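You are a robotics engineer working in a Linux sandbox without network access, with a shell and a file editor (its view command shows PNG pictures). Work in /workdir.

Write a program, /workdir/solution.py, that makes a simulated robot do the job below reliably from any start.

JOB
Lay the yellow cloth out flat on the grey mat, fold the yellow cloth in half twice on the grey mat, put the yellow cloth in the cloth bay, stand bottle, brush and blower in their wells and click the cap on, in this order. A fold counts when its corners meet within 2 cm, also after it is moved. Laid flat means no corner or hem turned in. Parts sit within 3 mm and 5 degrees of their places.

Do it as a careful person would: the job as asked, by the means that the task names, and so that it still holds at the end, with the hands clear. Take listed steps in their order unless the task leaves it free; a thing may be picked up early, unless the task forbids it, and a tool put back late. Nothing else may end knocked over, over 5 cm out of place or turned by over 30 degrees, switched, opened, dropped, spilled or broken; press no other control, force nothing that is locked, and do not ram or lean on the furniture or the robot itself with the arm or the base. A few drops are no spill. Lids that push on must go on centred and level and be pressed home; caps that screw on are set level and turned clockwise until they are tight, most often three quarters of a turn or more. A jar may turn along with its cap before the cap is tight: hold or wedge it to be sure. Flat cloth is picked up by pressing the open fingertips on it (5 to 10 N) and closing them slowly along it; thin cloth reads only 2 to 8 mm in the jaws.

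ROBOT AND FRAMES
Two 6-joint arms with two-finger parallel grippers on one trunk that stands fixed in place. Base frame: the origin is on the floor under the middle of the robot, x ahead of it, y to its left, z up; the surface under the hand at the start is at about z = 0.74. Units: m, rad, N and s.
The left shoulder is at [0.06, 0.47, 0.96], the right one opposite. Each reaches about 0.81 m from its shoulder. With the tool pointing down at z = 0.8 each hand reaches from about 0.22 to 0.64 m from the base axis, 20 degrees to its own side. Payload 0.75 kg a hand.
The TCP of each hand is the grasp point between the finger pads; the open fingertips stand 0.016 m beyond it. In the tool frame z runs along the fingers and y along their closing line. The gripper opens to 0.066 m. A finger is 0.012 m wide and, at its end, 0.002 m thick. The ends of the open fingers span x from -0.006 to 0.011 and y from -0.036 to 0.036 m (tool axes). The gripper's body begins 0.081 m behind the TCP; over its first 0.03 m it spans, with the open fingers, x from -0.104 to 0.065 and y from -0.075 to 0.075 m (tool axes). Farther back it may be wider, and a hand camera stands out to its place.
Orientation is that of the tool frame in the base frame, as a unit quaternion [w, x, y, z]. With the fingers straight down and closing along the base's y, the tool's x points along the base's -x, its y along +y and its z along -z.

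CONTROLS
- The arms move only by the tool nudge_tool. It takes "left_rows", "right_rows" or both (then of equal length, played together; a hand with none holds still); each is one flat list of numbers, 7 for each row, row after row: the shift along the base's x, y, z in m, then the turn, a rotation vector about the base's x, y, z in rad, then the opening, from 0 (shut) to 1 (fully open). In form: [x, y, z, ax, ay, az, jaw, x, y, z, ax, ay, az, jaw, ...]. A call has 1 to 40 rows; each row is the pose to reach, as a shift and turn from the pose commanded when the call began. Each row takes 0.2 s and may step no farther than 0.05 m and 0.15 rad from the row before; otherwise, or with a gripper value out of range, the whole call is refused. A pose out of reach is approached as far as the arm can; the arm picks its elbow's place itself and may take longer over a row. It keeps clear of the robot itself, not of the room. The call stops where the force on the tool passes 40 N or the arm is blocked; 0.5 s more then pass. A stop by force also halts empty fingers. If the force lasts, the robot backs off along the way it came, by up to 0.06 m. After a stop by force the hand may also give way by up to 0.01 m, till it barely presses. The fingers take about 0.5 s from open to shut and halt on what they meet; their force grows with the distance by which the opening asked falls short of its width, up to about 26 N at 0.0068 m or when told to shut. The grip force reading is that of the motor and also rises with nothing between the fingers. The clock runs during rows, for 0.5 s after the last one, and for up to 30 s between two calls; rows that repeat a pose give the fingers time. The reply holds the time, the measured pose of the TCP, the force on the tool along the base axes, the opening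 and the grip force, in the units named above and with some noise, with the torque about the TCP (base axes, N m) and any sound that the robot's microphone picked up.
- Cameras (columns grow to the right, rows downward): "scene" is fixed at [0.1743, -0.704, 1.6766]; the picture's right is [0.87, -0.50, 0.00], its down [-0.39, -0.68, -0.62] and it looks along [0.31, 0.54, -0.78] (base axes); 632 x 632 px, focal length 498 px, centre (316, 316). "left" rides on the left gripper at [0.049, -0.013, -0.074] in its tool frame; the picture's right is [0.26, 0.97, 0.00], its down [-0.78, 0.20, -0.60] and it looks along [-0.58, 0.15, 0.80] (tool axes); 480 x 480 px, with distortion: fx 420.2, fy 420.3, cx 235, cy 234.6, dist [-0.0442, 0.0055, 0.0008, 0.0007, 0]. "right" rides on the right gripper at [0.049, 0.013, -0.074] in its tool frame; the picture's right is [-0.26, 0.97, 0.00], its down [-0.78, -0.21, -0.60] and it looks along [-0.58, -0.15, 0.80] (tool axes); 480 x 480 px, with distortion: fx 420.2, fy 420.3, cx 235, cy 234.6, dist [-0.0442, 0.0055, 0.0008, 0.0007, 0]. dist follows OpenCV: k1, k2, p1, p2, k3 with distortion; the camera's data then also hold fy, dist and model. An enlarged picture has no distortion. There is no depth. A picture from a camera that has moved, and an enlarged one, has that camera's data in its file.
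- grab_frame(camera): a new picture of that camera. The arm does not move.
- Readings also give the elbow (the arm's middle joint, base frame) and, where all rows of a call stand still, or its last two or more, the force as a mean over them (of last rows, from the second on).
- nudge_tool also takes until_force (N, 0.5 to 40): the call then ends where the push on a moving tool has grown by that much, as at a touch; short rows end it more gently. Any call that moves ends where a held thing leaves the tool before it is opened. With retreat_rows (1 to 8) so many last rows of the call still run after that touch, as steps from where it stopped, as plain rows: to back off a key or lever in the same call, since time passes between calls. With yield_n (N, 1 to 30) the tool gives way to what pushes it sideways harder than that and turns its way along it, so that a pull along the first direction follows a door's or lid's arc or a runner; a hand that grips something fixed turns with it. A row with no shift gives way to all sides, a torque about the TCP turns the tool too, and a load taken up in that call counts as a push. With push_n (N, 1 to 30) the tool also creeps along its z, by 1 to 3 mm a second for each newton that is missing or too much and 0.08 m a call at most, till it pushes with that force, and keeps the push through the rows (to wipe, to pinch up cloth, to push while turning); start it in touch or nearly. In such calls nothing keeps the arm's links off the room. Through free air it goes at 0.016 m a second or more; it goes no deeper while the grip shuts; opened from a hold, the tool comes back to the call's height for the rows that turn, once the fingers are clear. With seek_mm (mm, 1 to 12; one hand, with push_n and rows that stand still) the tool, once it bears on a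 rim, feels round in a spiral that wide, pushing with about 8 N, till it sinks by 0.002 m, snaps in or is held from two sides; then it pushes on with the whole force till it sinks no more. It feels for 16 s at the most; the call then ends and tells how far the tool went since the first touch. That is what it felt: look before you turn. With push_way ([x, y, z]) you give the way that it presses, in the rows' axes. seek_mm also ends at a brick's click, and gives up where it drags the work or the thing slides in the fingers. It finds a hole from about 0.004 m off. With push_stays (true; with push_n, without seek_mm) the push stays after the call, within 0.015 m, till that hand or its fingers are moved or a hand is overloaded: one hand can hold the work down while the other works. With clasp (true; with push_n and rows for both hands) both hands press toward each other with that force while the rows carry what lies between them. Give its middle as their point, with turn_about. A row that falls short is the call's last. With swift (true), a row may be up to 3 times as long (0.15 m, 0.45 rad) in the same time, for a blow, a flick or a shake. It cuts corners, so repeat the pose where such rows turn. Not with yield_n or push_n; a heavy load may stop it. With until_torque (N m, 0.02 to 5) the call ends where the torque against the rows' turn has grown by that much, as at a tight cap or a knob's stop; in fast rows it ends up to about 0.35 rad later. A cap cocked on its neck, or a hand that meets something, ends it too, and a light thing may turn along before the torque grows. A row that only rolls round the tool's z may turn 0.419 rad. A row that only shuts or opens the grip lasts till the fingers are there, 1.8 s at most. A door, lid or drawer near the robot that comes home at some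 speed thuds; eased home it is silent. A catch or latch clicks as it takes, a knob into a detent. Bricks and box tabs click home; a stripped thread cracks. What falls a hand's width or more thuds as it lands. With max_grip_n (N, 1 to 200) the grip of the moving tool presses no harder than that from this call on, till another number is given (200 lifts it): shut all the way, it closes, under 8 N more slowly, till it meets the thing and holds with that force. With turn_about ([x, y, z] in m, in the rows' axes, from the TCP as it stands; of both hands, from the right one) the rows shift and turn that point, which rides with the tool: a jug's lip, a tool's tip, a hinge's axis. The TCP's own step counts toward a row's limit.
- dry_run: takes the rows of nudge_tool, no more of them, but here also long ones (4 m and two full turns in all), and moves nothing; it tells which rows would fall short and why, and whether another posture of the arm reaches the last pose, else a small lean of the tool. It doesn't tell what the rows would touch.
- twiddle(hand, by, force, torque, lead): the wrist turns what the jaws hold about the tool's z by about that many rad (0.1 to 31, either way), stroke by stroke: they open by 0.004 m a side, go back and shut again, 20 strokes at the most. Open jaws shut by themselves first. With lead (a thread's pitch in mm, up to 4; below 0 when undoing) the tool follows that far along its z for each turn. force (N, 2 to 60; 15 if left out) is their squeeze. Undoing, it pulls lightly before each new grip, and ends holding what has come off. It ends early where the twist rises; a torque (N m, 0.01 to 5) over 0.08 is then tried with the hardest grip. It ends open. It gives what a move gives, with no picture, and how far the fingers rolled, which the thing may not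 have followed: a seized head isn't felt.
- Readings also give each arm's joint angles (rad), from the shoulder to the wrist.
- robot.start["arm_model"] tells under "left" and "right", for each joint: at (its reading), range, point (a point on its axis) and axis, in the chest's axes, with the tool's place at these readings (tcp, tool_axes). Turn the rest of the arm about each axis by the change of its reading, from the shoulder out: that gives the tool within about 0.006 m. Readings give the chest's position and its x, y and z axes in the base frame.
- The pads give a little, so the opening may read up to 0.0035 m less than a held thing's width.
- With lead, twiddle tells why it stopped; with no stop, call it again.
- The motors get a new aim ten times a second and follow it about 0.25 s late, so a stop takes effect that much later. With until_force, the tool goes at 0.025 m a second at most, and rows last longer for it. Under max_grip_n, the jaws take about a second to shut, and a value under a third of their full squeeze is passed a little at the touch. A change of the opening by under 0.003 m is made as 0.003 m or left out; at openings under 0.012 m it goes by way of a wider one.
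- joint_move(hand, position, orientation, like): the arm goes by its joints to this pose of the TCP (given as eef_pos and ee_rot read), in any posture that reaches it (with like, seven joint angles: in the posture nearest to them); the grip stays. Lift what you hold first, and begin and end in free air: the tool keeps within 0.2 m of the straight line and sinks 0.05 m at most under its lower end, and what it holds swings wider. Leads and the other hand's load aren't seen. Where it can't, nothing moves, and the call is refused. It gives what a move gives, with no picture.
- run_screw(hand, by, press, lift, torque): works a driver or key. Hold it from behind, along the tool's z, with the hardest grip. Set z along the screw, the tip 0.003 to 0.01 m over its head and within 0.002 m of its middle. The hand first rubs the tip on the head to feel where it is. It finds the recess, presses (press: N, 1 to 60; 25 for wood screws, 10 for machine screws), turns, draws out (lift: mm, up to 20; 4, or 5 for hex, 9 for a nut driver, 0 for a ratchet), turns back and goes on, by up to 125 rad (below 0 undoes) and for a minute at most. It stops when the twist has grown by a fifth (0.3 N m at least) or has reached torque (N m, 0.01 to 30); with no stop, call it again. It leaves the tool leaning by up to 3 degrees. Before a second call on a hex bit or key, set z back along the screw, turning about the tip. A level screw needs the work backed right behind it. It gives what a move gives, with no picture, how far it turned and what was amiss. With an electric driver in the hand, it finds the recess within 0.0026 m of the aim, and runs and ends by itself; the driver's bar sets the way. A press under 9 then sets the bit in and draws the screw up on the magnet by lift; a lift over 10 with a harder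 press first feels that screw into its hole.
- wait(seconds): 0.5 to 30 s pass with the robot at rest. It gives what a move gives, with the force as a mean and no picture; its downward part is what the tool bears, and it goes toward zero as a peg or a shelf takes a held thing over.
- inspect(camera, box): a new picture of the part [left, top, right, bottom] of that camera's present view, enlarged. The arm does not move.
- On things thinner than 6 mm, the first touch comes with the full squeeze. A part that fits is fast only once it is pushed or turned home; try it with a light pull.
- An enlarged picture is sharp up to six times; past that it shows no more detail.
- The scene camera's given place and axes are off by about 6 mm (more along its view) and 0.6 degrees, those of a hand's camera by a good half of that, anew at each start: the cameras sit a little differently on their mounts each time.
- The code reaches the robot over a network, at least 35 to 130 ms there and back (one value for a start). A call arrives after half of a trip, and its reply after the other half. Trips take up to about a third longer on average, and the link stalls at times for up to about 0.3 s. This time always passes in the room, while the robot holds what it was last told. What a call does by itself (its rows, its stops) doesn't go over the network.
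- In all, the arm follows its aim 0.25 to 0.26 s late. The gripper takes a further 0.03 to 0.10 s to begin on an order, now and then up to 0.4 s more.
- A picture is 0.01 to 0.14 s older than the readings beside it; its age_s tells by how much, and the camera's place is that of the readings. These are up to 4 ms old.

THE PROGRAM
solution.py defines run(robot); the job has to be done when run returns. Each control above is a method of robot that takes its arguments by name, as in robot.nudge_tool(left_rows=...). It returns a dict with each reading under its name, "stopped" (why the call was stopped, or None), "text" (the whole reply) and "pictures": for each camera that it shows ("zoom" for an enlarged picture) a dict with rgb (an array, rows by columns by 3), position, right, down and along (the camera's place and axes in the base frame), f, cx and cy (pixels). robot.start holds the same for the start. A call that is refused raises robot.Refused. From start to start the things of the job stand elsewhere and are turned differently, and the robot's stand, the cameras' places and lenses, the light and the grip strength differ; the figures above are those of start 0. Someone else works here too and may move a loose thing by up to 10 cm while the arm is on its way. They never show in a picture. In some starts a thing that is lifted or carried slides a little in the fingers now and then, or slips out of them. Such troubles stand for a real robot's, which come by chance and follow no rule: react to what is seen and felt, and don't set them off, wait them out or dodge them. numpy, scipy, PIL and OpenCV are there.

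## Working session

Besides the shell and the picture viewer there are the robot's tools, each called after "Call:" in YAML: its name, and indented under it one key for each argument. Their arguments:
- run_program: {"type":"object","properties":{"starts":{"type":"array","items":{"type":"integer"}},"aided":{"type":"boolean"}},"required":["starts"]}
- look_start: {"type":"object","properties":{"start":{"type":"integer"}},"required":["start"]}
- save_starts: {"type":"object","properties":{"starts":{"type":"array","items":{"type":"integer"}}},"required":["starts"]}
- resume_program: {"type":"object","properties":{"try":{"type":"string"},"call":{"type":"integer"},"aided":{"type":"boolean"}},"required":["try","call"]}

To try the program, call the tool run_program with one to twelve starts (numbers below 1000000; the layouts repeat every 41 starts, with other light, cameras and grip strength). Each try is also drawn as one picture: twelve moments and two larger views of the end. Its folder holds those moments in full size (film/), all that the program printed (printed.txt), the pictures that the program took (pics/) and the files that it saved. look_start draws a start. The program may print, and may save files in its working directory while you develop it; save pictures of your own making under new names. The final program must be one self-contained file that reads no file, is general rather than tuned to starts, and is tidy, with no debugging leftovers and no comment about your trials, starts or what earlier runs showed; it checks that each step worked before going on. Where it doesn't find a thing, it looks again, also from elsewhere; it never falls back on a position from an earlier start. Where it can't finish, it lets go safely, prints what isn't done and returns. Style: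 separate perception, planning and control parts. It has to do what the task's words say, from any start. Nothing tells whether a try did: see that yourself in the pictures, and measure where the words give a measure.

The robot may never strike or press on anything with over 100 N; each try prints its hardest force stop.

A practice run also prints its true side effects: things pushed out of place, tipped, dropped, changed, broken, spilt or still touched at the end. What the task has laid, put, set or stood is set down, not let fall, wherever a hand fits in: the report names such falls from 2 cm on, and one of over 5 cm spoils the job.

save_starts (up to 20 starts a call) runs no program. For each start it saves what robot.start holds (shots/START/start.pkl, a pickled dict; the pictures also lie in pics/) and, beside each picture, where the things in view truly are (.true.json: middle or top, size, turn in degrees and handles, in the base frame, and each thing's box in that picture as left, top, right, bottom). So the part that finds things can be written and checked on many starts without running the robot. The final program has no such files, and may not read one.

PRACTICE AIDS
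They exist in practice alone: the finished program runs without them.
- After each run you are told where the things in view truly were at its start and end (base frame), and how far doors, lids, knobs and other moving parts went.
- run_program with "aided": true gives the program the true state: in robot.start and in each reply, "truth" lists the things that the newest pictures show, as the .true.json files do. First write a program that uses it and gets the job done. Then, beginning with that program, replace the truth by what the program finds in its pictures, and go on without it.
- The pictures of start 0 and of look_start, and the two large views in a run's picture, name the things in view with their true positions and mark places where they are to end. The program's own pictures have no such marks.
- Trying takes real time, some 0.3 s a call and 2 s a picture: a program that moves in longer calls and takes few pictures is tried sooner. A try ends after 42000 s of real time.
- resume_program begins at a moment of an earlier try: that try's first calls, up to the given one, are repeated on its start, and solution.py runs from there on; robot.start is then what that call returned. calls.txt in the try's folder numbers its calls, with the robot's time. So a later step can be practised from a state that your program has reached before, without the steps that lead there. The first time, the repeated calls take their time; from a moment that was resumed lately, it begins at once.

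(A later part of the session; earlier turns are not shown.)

```bash
cd /workdir; cat src/a_head.py src/d_cloth.py src/p_survey.py
```

```text
"""Pack the screen cleaning kit: spread and fold the cloth, stow it, stand the parts, click the cap on.

The file has five parts: the known shapes, kinematics, perception, planning, and control with the job itself.
All poses are true poses in a frame whose table top is z = TABLE; the arms' readings are mapped into it by a
calibration that the program makes from its own pictures.
"""
from copy import copy
from itertools import islice, permutations, product, tee

import cv2
import numpy as np
from scipy import ndimage
from scipy.optimize import least_squares
from scipy.spatial.transform import Rotation

HANDS = ("left", "right")
UP = np.array([0.0, 0.0, 1.0])

# ======================================================================================================
# Known shapes (m)
# ======================================================================================================
TABLE = 0.74
BOARD_TOP = 0.748
BAY_FLOOR = 0.752
CASE_TOP = 0.776
MAT_HALF = 0.2
CLOTH_SIDE = 0.315
STRIP_WIDTH = 0.153  # of the cloth folded once
LEAFLET_HALF, LEAFLET_LEAN, LEAFLET_TOP = 0.21, 0.35, TABLE + 0.27
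PLATFORM_FRONT, PLATFORM_TOP = 0.21, 0.835  # the robot's own platform
# In the case's frame the origin is the middle of the cloth bay and x points to the wells.
BOARD_BOX = (-0.176, 0.164, -0.13, 0.13)
CASE_BOX = (-0.102, 0.160, -0.103, 0.103)
BAY_HALF = 0.099
BLOCK_BOX = (0.099, 0.157, -0.1, 0.1)
WELLS = {"bottle": (0.128, 0.062, 0.0168), "brush": (0.128, 0.004, 0.0103), "blower": (0.128, -0.058, 0.0208)}
# The parts are solids of revolution. Rings from the foot up: height, radius, and the colour from there to the next ring.
PROFILES = {
    "bottle": [(0, 0.0148, "white"), (0.0015, 0.016, "white"), (0.03, 0.016, "teal"), (0.0665, 0.016, "white"),
               (0.073, 0.016, "white"), (0.0792, 0.0128, "white"), (0.0793, 0.0092, "white"), (0.0913, 0.0092, "white"),
               (0.0914, 0.006, "white"), (0.098, 0.006, "white"), (0.1025, 0.003, None)],
    "brush": [(0, 0.0084, "red"), (0.0012, 0.0095, "red"), (0.0474, 0.0095, "steel"), (0.0576, 0.0089, "bristle"),
              (0.0785, 0.0118, "bristle"), (0.084, 0.008, None)],
    "blower": [(0, 0.018, "black"), (0.0025, 0.02, "black"), (0.044, 0.02, "black"), (0.056, 0.017, "black"),
               (0.066, 0.0067, "orange"), (0.076, 0.0043, "orange"), (0.1, 0.002, None)],
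    "cap": [(0, 0.012, "teal"), (0.028, 0.012, None)]}
CAP_SEAT = 0.0792  # the height of the cap's rim on the bottle

JAW_SPAN = 0.066
TIP = np.array([0.004, 0.0, 0.016])  # middle of the fingertips in the tool frame
# Outline of the open +y finger as its camera sees it: inner edge, tip, outer edge.
FINGER = np.array([[-0.0211, 0.0379, -0.0455], [-0.0002, 0.0323, 0.0143], [0.0094, 0.0323, 0.0143],
                   [0.0094, 0.0347, 0.0143], [0.0186, 0.0533, -0.0305]])


class Failed(Exception):
    """A step could not be done."""
# ======================================================================================================
# Perception: the leaflet and the cloth
# ======================================================================================================
def ground_grid(corner, shape, cell, z):
    return at_height(np.asarray(corner) + cell * np.stack(np.indices(shape), -1), z)


def top_view(view, ground, arms):
    """The colours that a picture has at these points, and where it shows them unhidden by the robot."""
    pixels = view.project(ground)
    clear = view.shows(ground, 2) & (sample(robot_mask(view, arms).astype(np.float32), pixels) < 0.01)
    return sample(view.colours(), pixels), clear


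def find_leaflet(views, calibration):
    """The frame at the middle of the leaflet's foot, with x into the leaflet; None if it is not seen."""
    cell, corner, shape = 0.005, np.array([-0.05, -0.6]), (120, 240)
    ground = calibration.mat(ground_grid(corner, shape, cell, TABLE))
    white, seen = np.zeros(shape, np.float32), np.zeros(shape, np.float32)
    for view in views:
        colours, clear = top_view(view, ground, calibration.arm)
        table = table_colour(colours[clear])
        if table is not None:
            red, blue, light = (colours - table).transpose(2, 0, 1)
            white += clear & (red > 0.1) & (blue < -0.1) & (blue > -0.6) & (light > 0.05)
            seen += clear
    white /= np.maximum(seen, 1)
    local = ground_grid(-cell * np.array([20, 52]), (41, 105), cell, 0.0)
    best = (0.25, None)
    for yaw in np.radians(np.arange(-24, 25, 1.0)):
        x, y = (local @ rot_z(yaw))[..., :2].transpose(2, 0, 1)
        pattern = np.where((x > -0.02) & (x < 0.015) & (np.abs(y) < LEAFLET_HALF + 0.03), -1.0, 0.0)
        pattern[(x > 0) & (x < 0.015) & (np.abs(y) < LEAFLET_HALF)] = 1
        scores = cv2.matchTemplate(white, pattern.astype(np.float32), cv2.TM_CCORR) / (pattern > 0).sum()
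        if scores.max() > best[0]:
            index = np.array(np.unravel_index(scores.argmax(), scores.shape))
            best = (scores.max(), calibration.mat @ Pose(at_height(corner + cell * (index + [20, 52]), 0.0), rot_z(yaw)))
    return best[1]


class Tip:
    """A point where the cloth's outline turns sharply; `angles` are taken over 12, 30 and 70 mm of the outline."""

    def __init__(self, index, point, out, angles):
        self.index, self.point, self.out, self.angles = index, point, out, angles
        near, middle, far = np.degrees(angles)
        self.square = near < 125 and abs(middle - 90) < 22 and far > 65
        sharp = np.clip((150 - near) / 45, 0.1, 1)
        self.score = sharp * np.clip((135 - middle) / 35, 0.05, 1) * np.clip((150 - far) / 50, 0.2, 1)
        self.depth = np.interp(middle, [50, 80], [0.014, 0.018])  # how far in it is pinched, and with what opening
        self.opening = np.clip(2 * self.depth * np.tan(min(angles[1], 2.0) / 2) + 0.016, 0.028, 0.046)


class Outline:
    """The cloth's outline on a level plane: what is yellow in every picture that shows it."""
    CELL, CORNER, SHAPE = 0.002, np.array([0.17, -0.75]), (360, 720)

    def __init__(self, views, calibration, z=TABLE + 0.002):
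        ground = ground_grid(self.CORNER, self.SHAPE, self.CELL, z)
        on_table = calibration.mat.inv()(ground)[..., 0] > -MAT_HALF - 0.022
        seen, cloth, vivid = np.zeros(self.SHAPE, bool), on_table, np.zeros(self.SHAPE, bool)
        for view in views:
            colours, clear = top_view(view, ground, calibration.arm)
            red, blue = colours[..., 0], colours[..., 1]
            yellow = (blue < -0.36) & (red > -0.08) & (red < 0.45)
            seen, cloth, vivid = seen | clear, cloth & (yellow | ~clear), vivid | (clear & yellow & (blue < -0.7))
        labels, count = ndimage.label(ndimage.binary_closing(cloth & seen))
        sizes = ndimage.sum(vivid, labels, np.arange(1, count + 1))
        self.found = count > 0 and sizes.max() > 25
        if not self.found:
            return
        self.mask = ndimage.binary_fill_holes(labels == sizes.argmax() + 1)
        self.area = self.mask.sum() * self.CELL ** 2
        self.centre = ground[self.mask].mean(0)
        contours = cv2.findContours(self.mask.astype(np.uint8), cv2.RETR_EXTERNAL, cv2.CHAIN_APPROX_NONE)[0]
        cells = max(contours, key=len)[:, 0, ::-1]
        rim = ndimage.gaussian_filter1d(cells.astype(float), 0.8, axis=0, mode="wrap")
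        lengths = np.r_[0, np.cumsum(norm(np.diff(np.vstack([rim, rim[:1]]), axis=0)))]
        rim = resample(np.vstack([rim, rim[:1]]), np.interp(np.arange(0, lengths[-1], 1.0), lengths, np.arange(len(lengths))))
        self.known = ~ndimage.binary_dilation(~seen, iterations=3)[tuple(np.round(rim).astype(int).T)]
        self.points = at_height(self.CORNER + self.CELL * rim, TABLE)
        self.angles = [self.inner_angles(reach) for reach in (0.012, 0.03, 0.07)]
        self.tips = self.find_tips()

    def inner_angles(self, reach):
        steps = int(round(reach / self.CELL))
        back, on = (unit(np.roll(self.points, s, 0) - self.points) for s in (steps, -steps))
        return np.arctan2(np.cross(on, back)[:, 2], (on * back).sum(1)) % (2 * np.pi), back, on

    def tip_at(self, index):
        _, back, on = self.angles[1]
        return Tip(index, self.points[index], -unit(back[index] + on[index]), [angles[0][index] for angles in self.angles])

    def find_tips(self):
        near, middle, _ = (angles[0] for angles in self.angles)
        turn = near + 0.5 * middle
        clear = ndimage.minimum_filter1d(self.known, 7, mode="wrap")
        peaks = (turn == ndimage.minimum_filter1d(turn, 17, mode="wrap")) & (near < 2.55) & (middle < 2.6) & clear
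        return [self.tip_at(index) for index in np.flatnonzero(peaks)]

    def tip_near(self, point):
        """The best tip near a point, or else the nearest place on the outline."""
        near = [tip for tip in self.tips if norm(tip.point - at_height(point, TABLE)) < 0.04]
        return max(near, key=lambda tip: tip.score) if near else self.tip_at(norm(self.points - point).argmin())

    def gaps(self):
        """The middle of each stretch of the outline that no picture showed, the longest first."""
        labels, count = ndimage.label(~self.known)
        stretches = sorted((self.points[labels == k + 1] for k in range(count)), key=len, reverse=True)
        return [stretch.mean(0) for stretch in stretches if len(stretch) > 4]

    def offset(self, point, outward, reach=0.02):
        """How far outside of a point the outline runs, over `reach` to each side of it; None if it is not seen there."""
        offsets = (self.points[self.known] - point if self.found else np.zeros((0, 3))) @ np.column_stack([outward, np.cross(UP, outward)])
        near = (np.abs(offsets) < [0.028, reach]).all(1)
        return np.median(offsets[near, 0]) if near.sum() > 0.5 * reach / self.CELL else None

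    def corner(self, guess, a, b):
        """Where the edges that face the directions a and b meet, near a guess; None if they are not seen there."""
        offsets = [self.offset(guess - 0.03 * other, outward) for outward, other in ((a, b), (b, a))]
        return None if None in offsets else guess + offsets[0] * a + offsets[1] * b

    def between(self, a, b):
        """The outline from tip a to tip b, counter-clockwise."""
        return np.roll(self.points, -a.index, 0)[:(b.index - a.index) % len(self.points) + 1]


class Sheet:
    """Four straight edges fitted to an outline. Corners: near right, far right, far left, near left."""

    def __init__(self, outline):
        points = outline.points[outline.known]
        box = at_height(cv2.boxPoints(cv2.minAreaRect(points[:, :2].astype(np.float32))), TABLE)
        corners = box[np.argsort([bearing(corner - box.mean(0)) for corner in box])]
        for _ in range(3):
            starts, ways = corners, unit(np.roll(corners, -1, 0) - corners)
            offsets = np.einsum("nkj,kj->nk", points[:, None] - starts, np.cross(ways, UP))
            owner, lines = np.abs(offsets).argmin(1), []
            for k in range(4):
                side = points[owner == k] if (owner == k).sum() > 5 else np.roll(corners, -k, 0)[:2]
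                vx, vy, x, y = cv2.fitLine((side[:, :2] * 1000).astype(np.float32), cv2.DIST_HUBER, 1.5, 0.01, 0.001)[:, 0]
                lines.append(np.cross([x / 1000, y / 1000, 1], [vx, vy, 0]))
            meetings = np.cross(np.roll(lines, 1, 0), lines)
            if np.abs(meetings[:, 2]).min() > 0.5:
                corners = at_height(meetings[:, :2] / meetings[:, 2:], TABLE)
        self.corners, self.centre = corners, corners.mean(0)
        self.sides = norm(np.roll(corners, -1, 0) - corners)  # right, far, left, near
        self.across = unit(corners[2] + corners[3] - corners[0] - corners[1])
        self.ahead = np.cross(self.across, UP)
        self.ragged = np.abs(offsets).min(1).max()  # the outline's largest departure from the edges
        self.blunt = np.array([norm(points - corner).min() for corner in corners])  # what each corner lacks

    def size_error(self, deep, wide):
        return np.abs(self.sides - [deep, wide, deep, wide]).max()


class Square:
    """What the whole cloth would cover, laid along as much of the outline as it can be; it may be a little skew.

    Corners: near right, far right, far left, near left. The rim has 16 places from each corner on."""

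    def __init__(self, outline, trusted=np.zeros(3)):
        """The edge that faces the direction `trusted` is preferred."""
        points, middles = outline.points[outline.known] - outline.centre, np.arange(-0.08, 0.08, 0.001)

        def two_edges(angle):
            along = points @ heading(angle) - middles[:, None]
            beyond = np.abs(along) - CLOTH_SIDE / 2 + 0.002
            scores = (np.exp(-(beyond / 0.005) ** 2) * (1 + 0.3 * np.sign(along) * (heading(angle) @ trusted))
                      - np.clip(beyond / 0.008 - 1, 0, 1)).sum(1)
            return scores.max(), angle, middles[scores.argmax()]
        yaw = max(np.radians(np.arange(-45, 45, 1.5)), key=lambda angle: two_edges(angle)[0] + two_edges(angle + np.pi / 2)[0])
        scores, angles, offsets = np.transpose([max(two_edges(yaw + quarter + more) for more in np.radians(np.arange(-5, 5.1, 0.25)))
                                                for quarter in (0, np.pi / 2)])
        self.support = scores.sum() * outline.CELL / (4 * CLOTH_SIDE)  # the share of its rim that the outline follows
        signs = np.array([[-1, -1], [1, -1], [1, 1], [-1, 1]])
        self.corners = outline.centre + at_height((offsets + CLOTH_SIDE / 2 * signs) @ np.linalg.inv([heading(a)[:2] for a in angles]).T, 0)
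        self.corners[:, 2] = TABLE
        self.pose = Pose(self.corners.mean(0), rot_z(angles.mean() - np.pi / 4))
        self.skew = angles[1] - angles[0] - np.pi / 2  # above zero, the near right and far left corners are too far apart
        self.rim = np.linspace(self.corners, np.roll(self.corners, -1, 0), 16, endpoint=False).transpose(1, 0, 2).reshape(-1, 3)
        self.lack = norm(self.rim[:, None] - outline.points).min(1)  # how far each place on the rim is from the cloth

    def faults(self, allowed):
        """The corners, and the worst place of each edge between them, where cloth is lacking."""
        edges = [first + 3 + self.lack[first + 3:first + 14].argmax() for first in (0, 16, 32, 48)]
        return ([place for place in (0, 16, 32, 48) if self.lack[place] > allowed + 0.001]
                + [place for place in edges if self.lack[place] > allowed and 3 < place % 16 < 13])

    def outward(self, place):
        corner = 16 * (place // 16)
        return unit((self.rim[place] if place == corner else self.rim[corner + 8]) - self.pose.p)
# ======================================================================================================
# Control: the first look round
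# ======================================================================================================
# Looks as (x, y of the target, distance, swing, tilt, roll): the right hand's in the case's frame, the left's in the mat's.
SURVEY = [{"right": (-0.13, 0.0, 0.42, 0.0, -0.35, 0.0), "left": (0.0, 0.12, 0.42, 0.0, -0.3, 0.0)},
          {"right": (-0.12, -0.13, 0.38, -0.8, -0.15, 0.0)},
          {"right": (-0.12, 0.13, 0.38, 0.7, -0.15, 0.0), "left": (0.0, 0.1, 0.33, 0.5, 0.2, -0.5)},
          {"right": (0.05, 0.0, 0.3, -0.7, 0.0, -0.3), "left": (-0.05, 0.1, 0.3, -0.5, 0.1, 0.6)},
          {"right": (0.0, 0.3, 0.3, 0.3, 0.2, -0.6), "left": (0.0, 0.2, 0.4, -0.2, -0.2, -0.3)}]


def survey(rig):
    """Find the mat, the case and the leaflet, and calibrate both arms. Gives the pictures taken."""
    views = [rig.view(camera, picture) for camera, picture in rig.robot.start["pictures"].items()]
    arms = {hand: rig.arm(hand) for hand in HANDS}
    places = find_fixtures(views, arms)
    for facing in (0.0, 0.6, -0.6):
        if places is None:
            rig.follow({hand: joint_path(rig.joints[hand], arms[hand].joints(Pose([0.36, -0.3 * SIDE[hand], 1.1], tool_turn(facing))))
                        for hand in HANDS}, hold=1)
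            views += [rig.look(camera) for camera in ("scene",) + HANDS]
            places = find_fixtures(views, arms)
    if places is None:
        raise Failed("the mat and the case are not to be seen")
    calibration = rig.calibration = Calibration(*places)
    room = rig.room = Room(calibration)
    for view in sorted(views, key=lambda view: view.camera != "scene"):
        if view.camera in HANDS:
            calibration.add_fingers(view)
        calibration.add(view)
    frames = {"right": "case", "left": "mat"}
    for looks in SURVEY:
        goals = {}
        for hand, (x, y, distance, *how) in looks.items():
            target = calibration.fixtures[frames[hand]]([x, y, TABLE])
            goal = plan_view(room, hand, target, distance, {**rig.joints, **goals} if goals else None, *how)
            goals.update({} if goal is None else {hand: goal})
        views += rig.look_from(goals)
    leaflet = find_leaflet(views, calibration)
    if leaflet is not None:
        room.leaflet, room.leaflet_half = leaflet, LEAFLET_HALF + 0.02
    for x, roll in ((0.33, 0.0), (0.5, 2.7)):  # the postures of the second fold
        holds = {hand: Hold([x, -0.07 - 0.13 * SIDE[hand], 0.93], -SIDE[hand] * roll, 0.75 * SIDE[hand] * LEFTWARD) for hand in HANDS}
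        goals = {hand: room.admits(hand, hold.pose, JAW_SPAN, 0.03) for hand, hold in holds.items()}
        views += rig.look_from({hand: goal for hand, goal in goals.items() if goal is not None})
    for view in views:
        view.pose = calibration.camera_pose(view)
    calibration.grey = mat_grey(views, calibration)
    return views
```

```bash
cd /workdir; cat src/o_parts.py src/l_plan_parts.py
```

```text
# ======================================================================================================
# Control: the parts
# ======================================================================================================
class PartWork:
    """Finds the parts, moves them out of the cloth's way, and seats them; all with the right hand."""
    SQUEEZE = {"bottle": 16, "brush": 14, "blower": 7, "cap": 14}
    # Where a missing part is looked for: x and y in the case's frame, and the swing of the view.
    SEARCH = [(-0.13, -0.12, -0.9), (-0.13, 0.1, 0.9), (-0.14, 0.0, 0.0), (0.05, 0.0, 0.0), (0.0, 0.25, 0.3), (0.0, -0.22, -0.3),
              (0.2, 0.0, 0.0), (-0.1, 0.4, 0.5)]

    def __init__(self, rig, views):
        self.rig, self.room, self.calibration = rig, rig.room, rig.calibration
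        self.held = None  # the pose of the part in the hand, in the tool's frame
        self.seated = []
        self.heard_before = 0  # how many sounds had been heard before a part was last taken
        self.overview = [Sight(view, self.calibration) for view in views if view.camera == "right"][:4]
        for name in ("blower", "bottle", "brush", "cap"):
            part = locate_part(name, self.overview, self.room)
            if part is not None:
                self.room.parts[name] = part
                for sight in self.overview:
                    sight.hide(part)

    # ------------------------------------------------------------------------------------------ looking
    def sights(self, views, name):
        return [Sight(view, self.calibration, [part for part in self.room.parts.values() if part.name != name]) for view in views]

    def look_at(self, name, target, distance, **how):
        return self.sights(self.rig.sight({"right": target}, distance, **how), name)

    def search(self, name):
        """Look for a part where it last was, then all round the case."""
        last = self.room.parts.get(name)
        looks = [(self.calibration.case([x, y, TABLE]), swing) for x, y, swing in self.SEARCH]
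        for target, swing in ([] if last is None else [(at_height(last.middle, TABLE), 0.0)]) + looks:
            sights = self.look_at(name, target, 0.34, swing=swing, tilt=-0.2)
            part = locate_part(name, sights, self.room) if sights else None
            if part is not None:
                self.room.parts[name] = part
                return part
        self.room.parts.pop(name, None)
        raise Failed(f"the {name} is not to be seen")

    def examine(self, name):
        """The part as a close look shows it; the cap's open end is told from its darkness."""
        part = self.room.parts.get(name) or self.search(name)
        for _ in range(3):
            swings = [0.0]
            if name == "cap" and part.lying:
                swings = [wrap(bearing(way * part.axis) - bearing(part.middle - SHOULDER["right"])) for way in (1, -1)]
            sights = [sight for swing in swings for sight in
                      self.look_at(name, part.middle, 0.2, swing=np.clip(swing, -2.5, 2.5), tilt=0.15 if len(swings) > 1 else -0.2)]
            seen = locate_part(name, sights, self.room, part) if sights else part
            if seen is not None and (norm(seen.middle - part.middle) < 0.03 or name != "cap"):
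                self.room.parts[name] = right_way_round(sights, seen, self.room.case) if name == "cap" else seen
                return self.room.parts[name]
            part = self.room.parts[name] = seen or self.search(name)
        raise Failed(f"the {name} does not stay in its place")

    # ------------------------------------------------------------------------------------------- moving
    def go_over(self, pose, **options):
        self.rig.travel({"right": self.rig.arm("right").joints(pose)}, hold=1, **options)

    def holds(self, part):
        give = 0.014 if part.name == "blower" else 0.004
        return 2 * part.radii[1] - give < self.rig.opening["right"] < 2 * part.radii[1] + 0.003

    def pick(self, grip):
        """Look once more from over the part, take it and lift it."""
        rig, name = self.rig, grip.part.name
        self.go_over(grip.backed(grip.pose), jaws={"right": grip.opening / JAW_SPAN})
        part = follow_part(self.sights([rig.learn("right")], name), grip.part)
        if part is None:
            raise Failed(f"the {name} is no longer there")
        self.room.parts[name], grip = part, grip.on(part)
        rig.settle({"right": grip.backed(grip.pose)}, 0.003, 1)
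        near = grip.pose.shifted(-0.004 * grip.pose.r[:, 2])
        stopped = rig.glide({"right": [near]}, 0.07)
        if stopped or rig.tool("right").gap(near)[0] > 0.007:
            rig.glide({"right": [grip.backed(grip.pose)]}, 0.07)
            raise Failed(f"something is in the way of the fingers at the {name}")
        rig.settle({"right": grip.pose}, 0.001, 2)
        rig.grip({"right": 0.0}, 1, max_grip_n=self.SQUEEZE[name])
        tool = rig.tool("right")
        held = tool.inv() @ part.pose
        planned = grip.pose.inv() @ part.pose
        self.held = Pose([held.p[0], 0.0, held.p[2]], planned.r)
        if not self.holds(part):
            self.let_go(grip)
            raise Failed(f"the grip missed the {name}")
        del self.room.parts[name]
        self.look_in_hand(part, False)
        rig.load["right"] = np.column_stack([self.held(part.hull()), np.zeros(len(part.hull()))])
        rig.glide({"right": [tool.shifted((BAY_FLOOR + CARRY - part.bottom) * UP)]}, 0.08)

    def look_in_hand(self, part, lifted=True):
        """Measure how the part sits in the fingers and, over the wells, where the case is."""
        if not self.holds(part):
            raise Failed(f"the {part.name} has slipped out")
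        tool = self.rig.tool("right")
        part, (sight,) = Part(part.name, tool @ self.held), self.sights([self.rig.look("right")], part.name)
        if self.room.pushed_case and norm(self.room.case.inv()(part.middle)[:2] - [0.128, 0]) < 0.08:
            sight.hide(part)
            self.room.pushed_case = follow_case(sight, self.room.case) or self.room.case
        self.held = tool.inv() @ held_part(sight, part, tool, lifted).pose

    def let_go(self, grip):
        rig = self.rig
        self.room.parts[grip.part.name] = Part(grip.part.name, rig.tool("right") @ self.held)
        self.held = rig.load["right"] = None
        rig.grip({"right": grip.opening / JAW_SPAN}, 2, max_grip_n=200)
        rig.withdraw(["right"], grip.reach)

    def move(self, part, places):
        """Take a part to the first of the places that the arm can; a seat is felt into."""
        rig = self.rig
        plan = plan_move(self.room, rig.joints, part, places)
        if plan is None:
            return None
        grip, place, pose = plan
        self.pick(grip)
        try:
            self.go_over(aligned(pose, self.held, place).shifted(CARRY * UP), speed=0.15)
            self.look_in_hand(part)
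            rig.glide({"right": [aligned(pose, self.held, place).shifted(LIFT * UP)]}, 0.08)
            self.look_in_hand(part)
            self.lower(place, pose)
        except Failed:
            self.set_aside(grip)
            raise
        self.let_go(grip)
        return place

    def lower(self, place, pose):
        rig = self.rig
        if place.bottom > BOARD_TOP + 0.002:
            return self.sink(place.name, pose)
        pose = aligned(pose, self.held, place)
        rig.glide({"right": [pose.shifted(0.006 * UP)]}, 0.06)
        rig.settle({"right": pose.shifted(0.004 * UP)}, 0.002, 1)
        rig.glide({"right": [pose.shifted(-0.002 * UP)]}, 0.025)

    def sink(self, name, pose):
        """Lower the held part into its well, or the cap over the nozzle; where it lands on the rim, look and try again."""
        rig, rim = self.rig, RIM_HEIGHTS[name]
        for x, y in 0.0015 * np.array([(0, 0), (0, 0), (1, 0), (-1, 0), (0, 1), (0, -1)]):
            seat = seat_of(self.room, name)
            pose = aligned(pose, self.held, seat).shifted([x, y, 0])
            rig.glide({"right": [pose.shifted((rim + 0.007) * UP)]}, 0.04)
            rig.settle({"right": pose.shifted((rim + 0.004) * UP)}, 0.0006, 3)
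            rig.glide({"right": [pose.shifted((rim - 0.009) * UP)]}, 0.02)
            if rig.tool("right").p[2] < pose.p[2] + rim - 0.005:
                rig.glide({"right": [pose.shifted(-0.002 * UP)]}, 0.03)
                self.look_in_hand(seat)
                if (rig.tool("right") @ self.held).p[2] < seat.pose.p[2] + 0.009:
                    return
            rig.glide({"right": [aligned(pose, self.held, seat).shifted(LIFT * UP)]}, 0.04)
            self.look_in_hand(seat)
        raise Failed(f"the {name} does not go in")

    def set_aside(self, grip):
        """After a failure: set what is still in the fingers down at a bare place, and let go."""
        rig, part = self.rig, grip.part
        if rig.opening["right"] > 0.003:
            tool = rig.tool("right")
            now = Part(part.name, tool @ self.held)
            rig.glide({"right": [tool.shifted(max(0.002, BAY_FLOOR + CARRY - now.bottom) * UP)]}, 0.06)
            yaws = (None,) if abs(now.axis[2]) > 0.7 else (bearing(now.axis),)
            poses = [aligned(tool, self.held, place) for place in parking_places(self.room, part, self.overview, yaws)]
            pose = next((pose for pose in poses if grip.cost(self.room, pose, rig.joints) is not None), grip.pose)
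            self.go_over(pose.shifted(CARRY * UP), speed=0.15)
            rig.glide({"right": [pose.shifted(-0.002 * UP)]}, 0.05)
            self.let_go(grip)
        else:
            self.held = rig.load["right"] = None
            rig.grip({"right": 1.0}, 1, max_grip_n=200)

    # --------------------------------------------------------------------------------------------- steps
    def park(self, part):
        """Stand a part at a bare place; if no grip allows that, lay it down so that one will."""
        yaws = tuple(bearing(self.calibration.case.r[:, 0]) + np.array([0.5, -0.5, 0.25, -0.25, 0.0]) * np.pi)
        if not (self.move(part, parking_places(self.room, part, self.overview)[:8])
                or self.move(part, parking_places(self.room, part, self.overview, yaws)[:20])):
            raise Failed(f"the {part.name} is out of reach")

    def clear_the_way(self):
        for name in PROFILES:
            for _ in range(5):
                try:
                    if not in_the_way(self.room, self.room.parts.get(name) or self.search(name)):
                        break
                    part = self.examine(name)
                    if in_the_way(self.room, part):
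                        self.park(part)
                except Failed as trouble:
                    print("clearing the way:", trouble)

    def press_cap(self, turn, push):
        """Press on the cap with the shut fingertips. Gives whether it was heard to snap home."""
        rig, top = self.rig, seat_of(self.room, "cap").pose([0, 0, PROFILES["cap"][-1][0]])
        pose = Pose(top - turn @ TIP, turn)
        if rig.tool("right").gap(pose)[0] > 0.05:
            self.go_over(pose.shifted(0.04 * UP), jaws={"right": 0.0})
        else:
            rig.glide({"right": [pose.shifted(0.03 * UP)]}, 0.08)
        rig.glide({"right": [pose.shifted(0.02 * UP)]}, 0.04, jaws={"right": 0.0}, hold=2)
        rig.settle({"right": pose.shifted(0.012 * UP)}, 0.001, 3)
        rig.glide({"right": [pose.shifted(0.001 * UP)]}, 0.02)
        if rig.tool("right").p[2] > pose.p[2] + 0.0055:  # it sits cocked, and a light touch may right it
            push = 6
        rig.grip({"right": 0.0}, 12, push_n=push, push_way=[0, 0, -1])
        rig.send({"right": [(height * UP, LEVEL, 0.0) for height in np.linspace(0.012, 0.03 + push / 1000, 5)]})
        return any("snap" in sound for sound in rig.sounds[self.heard_before:])

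    def click_cap(self):
        """Press the cap until it snaps. Gives whether it is then seen on the bottle."""
        turn = self.rig.tool("right").r
        for push in (25, 30, 30, 30):
            snapped = self.press_cap(turn, push)
            if not self.sits("cap", 0.004 if snapped else 0.012):
                return False
            if snapped:
                return True
        print("the cap was not heard to click")
        return self.sits("cap")

    def sits(self, name, within=0.004):
        """Whether a look shows the part home in its seat."""
        seat = seat_of(self.room, name)
        sights = self.look_at(name, seat.middle, 0.2, tilt=0.25)
        case = sights and follow_case(sights[0], self.room.case, 0.008)
        if case:
            self.room.pushed_case = case
        else:
            self.find_case()
        seat = seat_of(self.room, name)
        seen = fit_edges(sights, seat, SEATED_PLAY) if sights and match(sights, seat) > 0.3 else None
        return seen is not None and norm(seen.middle - seat.middle) < within

    def find_case(self):
        """Measure where the case is now; the parts in its wells go with it."""
        room = self.room
        last = room.pushed_case = room.case
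        for distance, y, swing in ((0.3, 0.0, 0.0), (0.4, 0.0, -0.4), (0.4, 0.12, 0.0), (0.4, -0.12, 0.0)):
            for sight in self.look_at(None, last([0.128, y, CASE_TOP]), distance, tilt=0.0, swing=swing):
                case = locate_case(sight, last) or follow_case(sight, last, 0.01)
                if case:
                    room.pushed_case = case
                    room.parts.update({name: seat_of(room, name) for name in self.seated})
                    return
        raise Failed("the case is not to be seen")

    def seat(self, name):
        """Bring a part to its seat, by way of standing it up if need be."""
        troubled = False
        for _ in range(8):
            try:
                if troubled:
                    self.find_case()
                part = self.examine(name)
                if not part.upright:
                    self.park(part)
                    continue
                self.heard_before = len(self.rig.sounds)
                if not self.move(part, [seat_of(self.room, name)]):
                    raise Failed(f"the {name} is out of reach")
                if self.click_cap() if name == "cap" else self.sits(name):
                    self.seated.append(name)
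                    return
            except Failed as trouble:
                print(f"seating the {name}:", trouble)
                troubled = True
        raise Failed(f"the {name} is not in its place")
# ======================================================================================================
# Planning: moving the parts
# ======================================================================================================
# How far from its foot a part is gripped: from straight over its top, and from the side.
GRIP_HEIGHTS = {"bottle": (0.034, 0.042), "brush": (0.03, 0.036), "blower": (0.03, 0.03), "cap": (0.008, 0.015)}
# How far over its seat a part meets the rim of its well, and the cap the bottle's collar.
RIM_HEIGHTS = {"bottle": 0.024, "brush": 0.024, "blower": 0.024, "cap": 0.012}
LIFT = 0.038  # from where a part is let down
CARRY = 0.072  # how high it travels: clear of the case even if it slides down in the fingers
SPINS = np.arange(0, 2 * np.pi, np.pi / 12)


class Grip:
    """The right hand's fingers on both sides of a part. They point to its foot, but for `pitch` from the direction `side`."""

    def __init__(self, part, side, pitch, flip=1):
        along, across = -np.cos(pitch) * part.axis - np.sin(pitch) * side, flip * np.cross(part.axis, side)
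        turn = np.column_stack([np.cross(across, along), across, along])
        self.part, self.side, self.pitch, self.flip = part, side, pitch, flip
        self.opening = 2 * part.radius + 0.016
        point = part.pose([0, 0, GRIP_HEIGHTS[part.name][pitch > 0]])
        room_below = point[2] - part.bottom - 0.0015 - np.abs(turn[2, :2]) @ [0.0055, self.opening / 2]
        self.depth = min(0.018, room_below / -along[2]) if pitch > 0 else 0.0  # of the fingertips beyond the part's axis
        self.pose = Pose(point + self.depth * along - turn @ TIP, turn)
        self.reach = 0.055 if pitch > 0 else part.length - GRIP_HEIGHTS[part.name][0] + 0.015  # from where it is approached

    def backed(self, pose):
        return pose.shifted(-self.reach * pose.r[:, 2])

    def on(self, part):
        """The same grip on the part as it is now seen."""
        return Grip(part, unit(self.side - (self.side @ part.axis) * part.axis), self.pitch, self.flip)

    def cost(self, room, pose, joints):
        """How awkward it is to take hold or to let go with the tool there; None if it cannot be done."""
        skip = (self.part.name,)
        q = room.admits("right", pose, self.opening, 0.002, joints, skip=skip)
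        if q is None or any(room.admits("right", other, self.opening, 0.003, joints, skip=skip) is None
                            for other in (self.backed(pose), pose.towards(self.backed(pose), 0.5), pose.shifted(CARRY * UP))):
            return None
        tight = max(0, 1 - room.clearance("right", q, self.opening, skip) / 0.012)
        return 2 * tight + 0.15 * abs(q[3]) + 0.1 * abs(q[5]) + 2 * max(0, abs(q[5]) - 2.3, abs(q[3]) - 2.0) + 2 * max(0, 0.6 - q[4])


def grips_on(part, attitude):
    """The grips with which a part can be brought to stand ("up") or to lie ("down")."""
    if part.upright:
        return [Grip(part, heading(spin), 0.0) for spin in SPINS]
    if part.lying:
        sides = [rot_exp(roll * part.axis) @ unit(UP - part.axis[2] * part.axis) for roll in (0, 0.15, -0.15, 0.3, -0.3)]
        pitches = (0.8, 0.65, 0.95) if attitude == "up" else (1.57, 1.3, 1.85, 2.1)
        return [grip for how in product(sides, pitches, (1, -1)) for grip in [Grip(part, *how)] if grip.depth > 0.005]
    return [Grip(part, heading(spin), 2.35, flip) for spin in SPINS[::2] for flip in (1, -1)] if attitude == "down" else []


def aligned(tool, held, place):
    """The tool's pose, turned as little as can be, that brings a part held at `held` (tool frame) to a place."""
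    now = tool @ held
    swing = np.cross(now.r[:, 2], place.axis)
    turn = rot_exp(unit(swing) * np.arctan2(norm(swing), now.r[:, 2] @ place.axis)) @ now.r
    return Pose(place.pose.p, turn) @ held.inv()


def plan_move(room, joints, part, places):
    """The best grip, and the place (the first that will do) with the tool's pose there; or None."""
    grips = grips_on(part, "up" if places[0].upright else "down") if places else []
    grips = [(cost + abs(grip.pitch - grips[0].pitch) + 4 * abs(grip.pose.r[2, 1]), grip)
             for grip in grips for cost in [grip.cost(room, grip.pose, joints)] if cost is not None]
    for place in places:
        options = []
        for cost, grip in sorted(grips, key=lambda option: option[0])[:1 if part.upright else 3]:
            for side in map(heading, SPINS) if place.upright else [UP]:
                turn = Grip(place, side, grip.pitch, grip.flip).pose.r
                pose = Pose(place.pose.p - turn @ grip.pose.inv()(part.pose.p), turn)
                more = grip.cost(room, pose, joints)
                if more is not None:
                    options.append((cost + more + 0.1 * grip.pose.gap(pose)[1], grip, place, pose))
        if options:
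            return min(options, key=lambda option: option[0])[1:]
    return None


def in_the_way(room, part):
    """Whether a part is where the cloth, or a hand that holds it, has to go."""
    points = part.pose(part.hull())
    margin = 0.08 if points[:, 2].max() > TABLE + 0.05 else 0.015
    return bool(box_distance(room.calibration.mat.inv()(points), (-MAT_HALF, MAT_HALF) * 2, 1.0).min() < margin
                or box_distance(room.case.inv()(points), (-0.1, 0.16, -0.1, 0.2), 1.0).min() < 0)


def parking_places(room, part, sights, yaws=(None,)):
    """Bare places beside the case for a part to stand at, or to lie at with these bearings; the best first."""
    case, options = room.case, []
    spots = [(-0.143, y) for y in np.arange(-0.105, 0.05, 0.015)] if yaws == (None,) else []
    for x, y in spots + list(product(np.arange(-0.16, 0.0, 0.025), (-0.175, -0.2, -0.225))):
        for yaw in yaws:
            place = Part.resting(part.name, case, case([x, y, 0]), yaw)
            points = place.pose(place.hull())
            gap = min([other.distance(points).min() for other in room.parts.values() if other.name != part.name] + [0.05])
            on_board = place.bottom > TABLE + 0.004
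            ground = at_height(np.vstack([points, circle(*place.middle[:2], 0.025, 0, 12)[:0 if on_board else 12]]), place.bottom)
            if (gap > 0.02 and not in_the_way(room, place) and is_bare(sights, ground)
                    and (on_board or box_distance(case.inv()(points), BOARD_BOX, 1.0).min() > 0.008)):
                options.append((0.3 * norm(place.middle - part.middle) - 3 * gap + max(0, x + 0.11) + 2 * max(0, 0.3 - place.middle[0]), place))
    return [place for _, place in sorted(options, key=lambda option: option[0])]


def seat_of(room, name):
    """The part as it sits when the job is done."""
    x, y, _ = WELLS["bottle" if name == "cap" else name]
    return Part(name, Pose(room.case([x, y, BAY_FLOOR + (CAP_SEAT if name == "cap" else 0)]), np.eye(3)))
```

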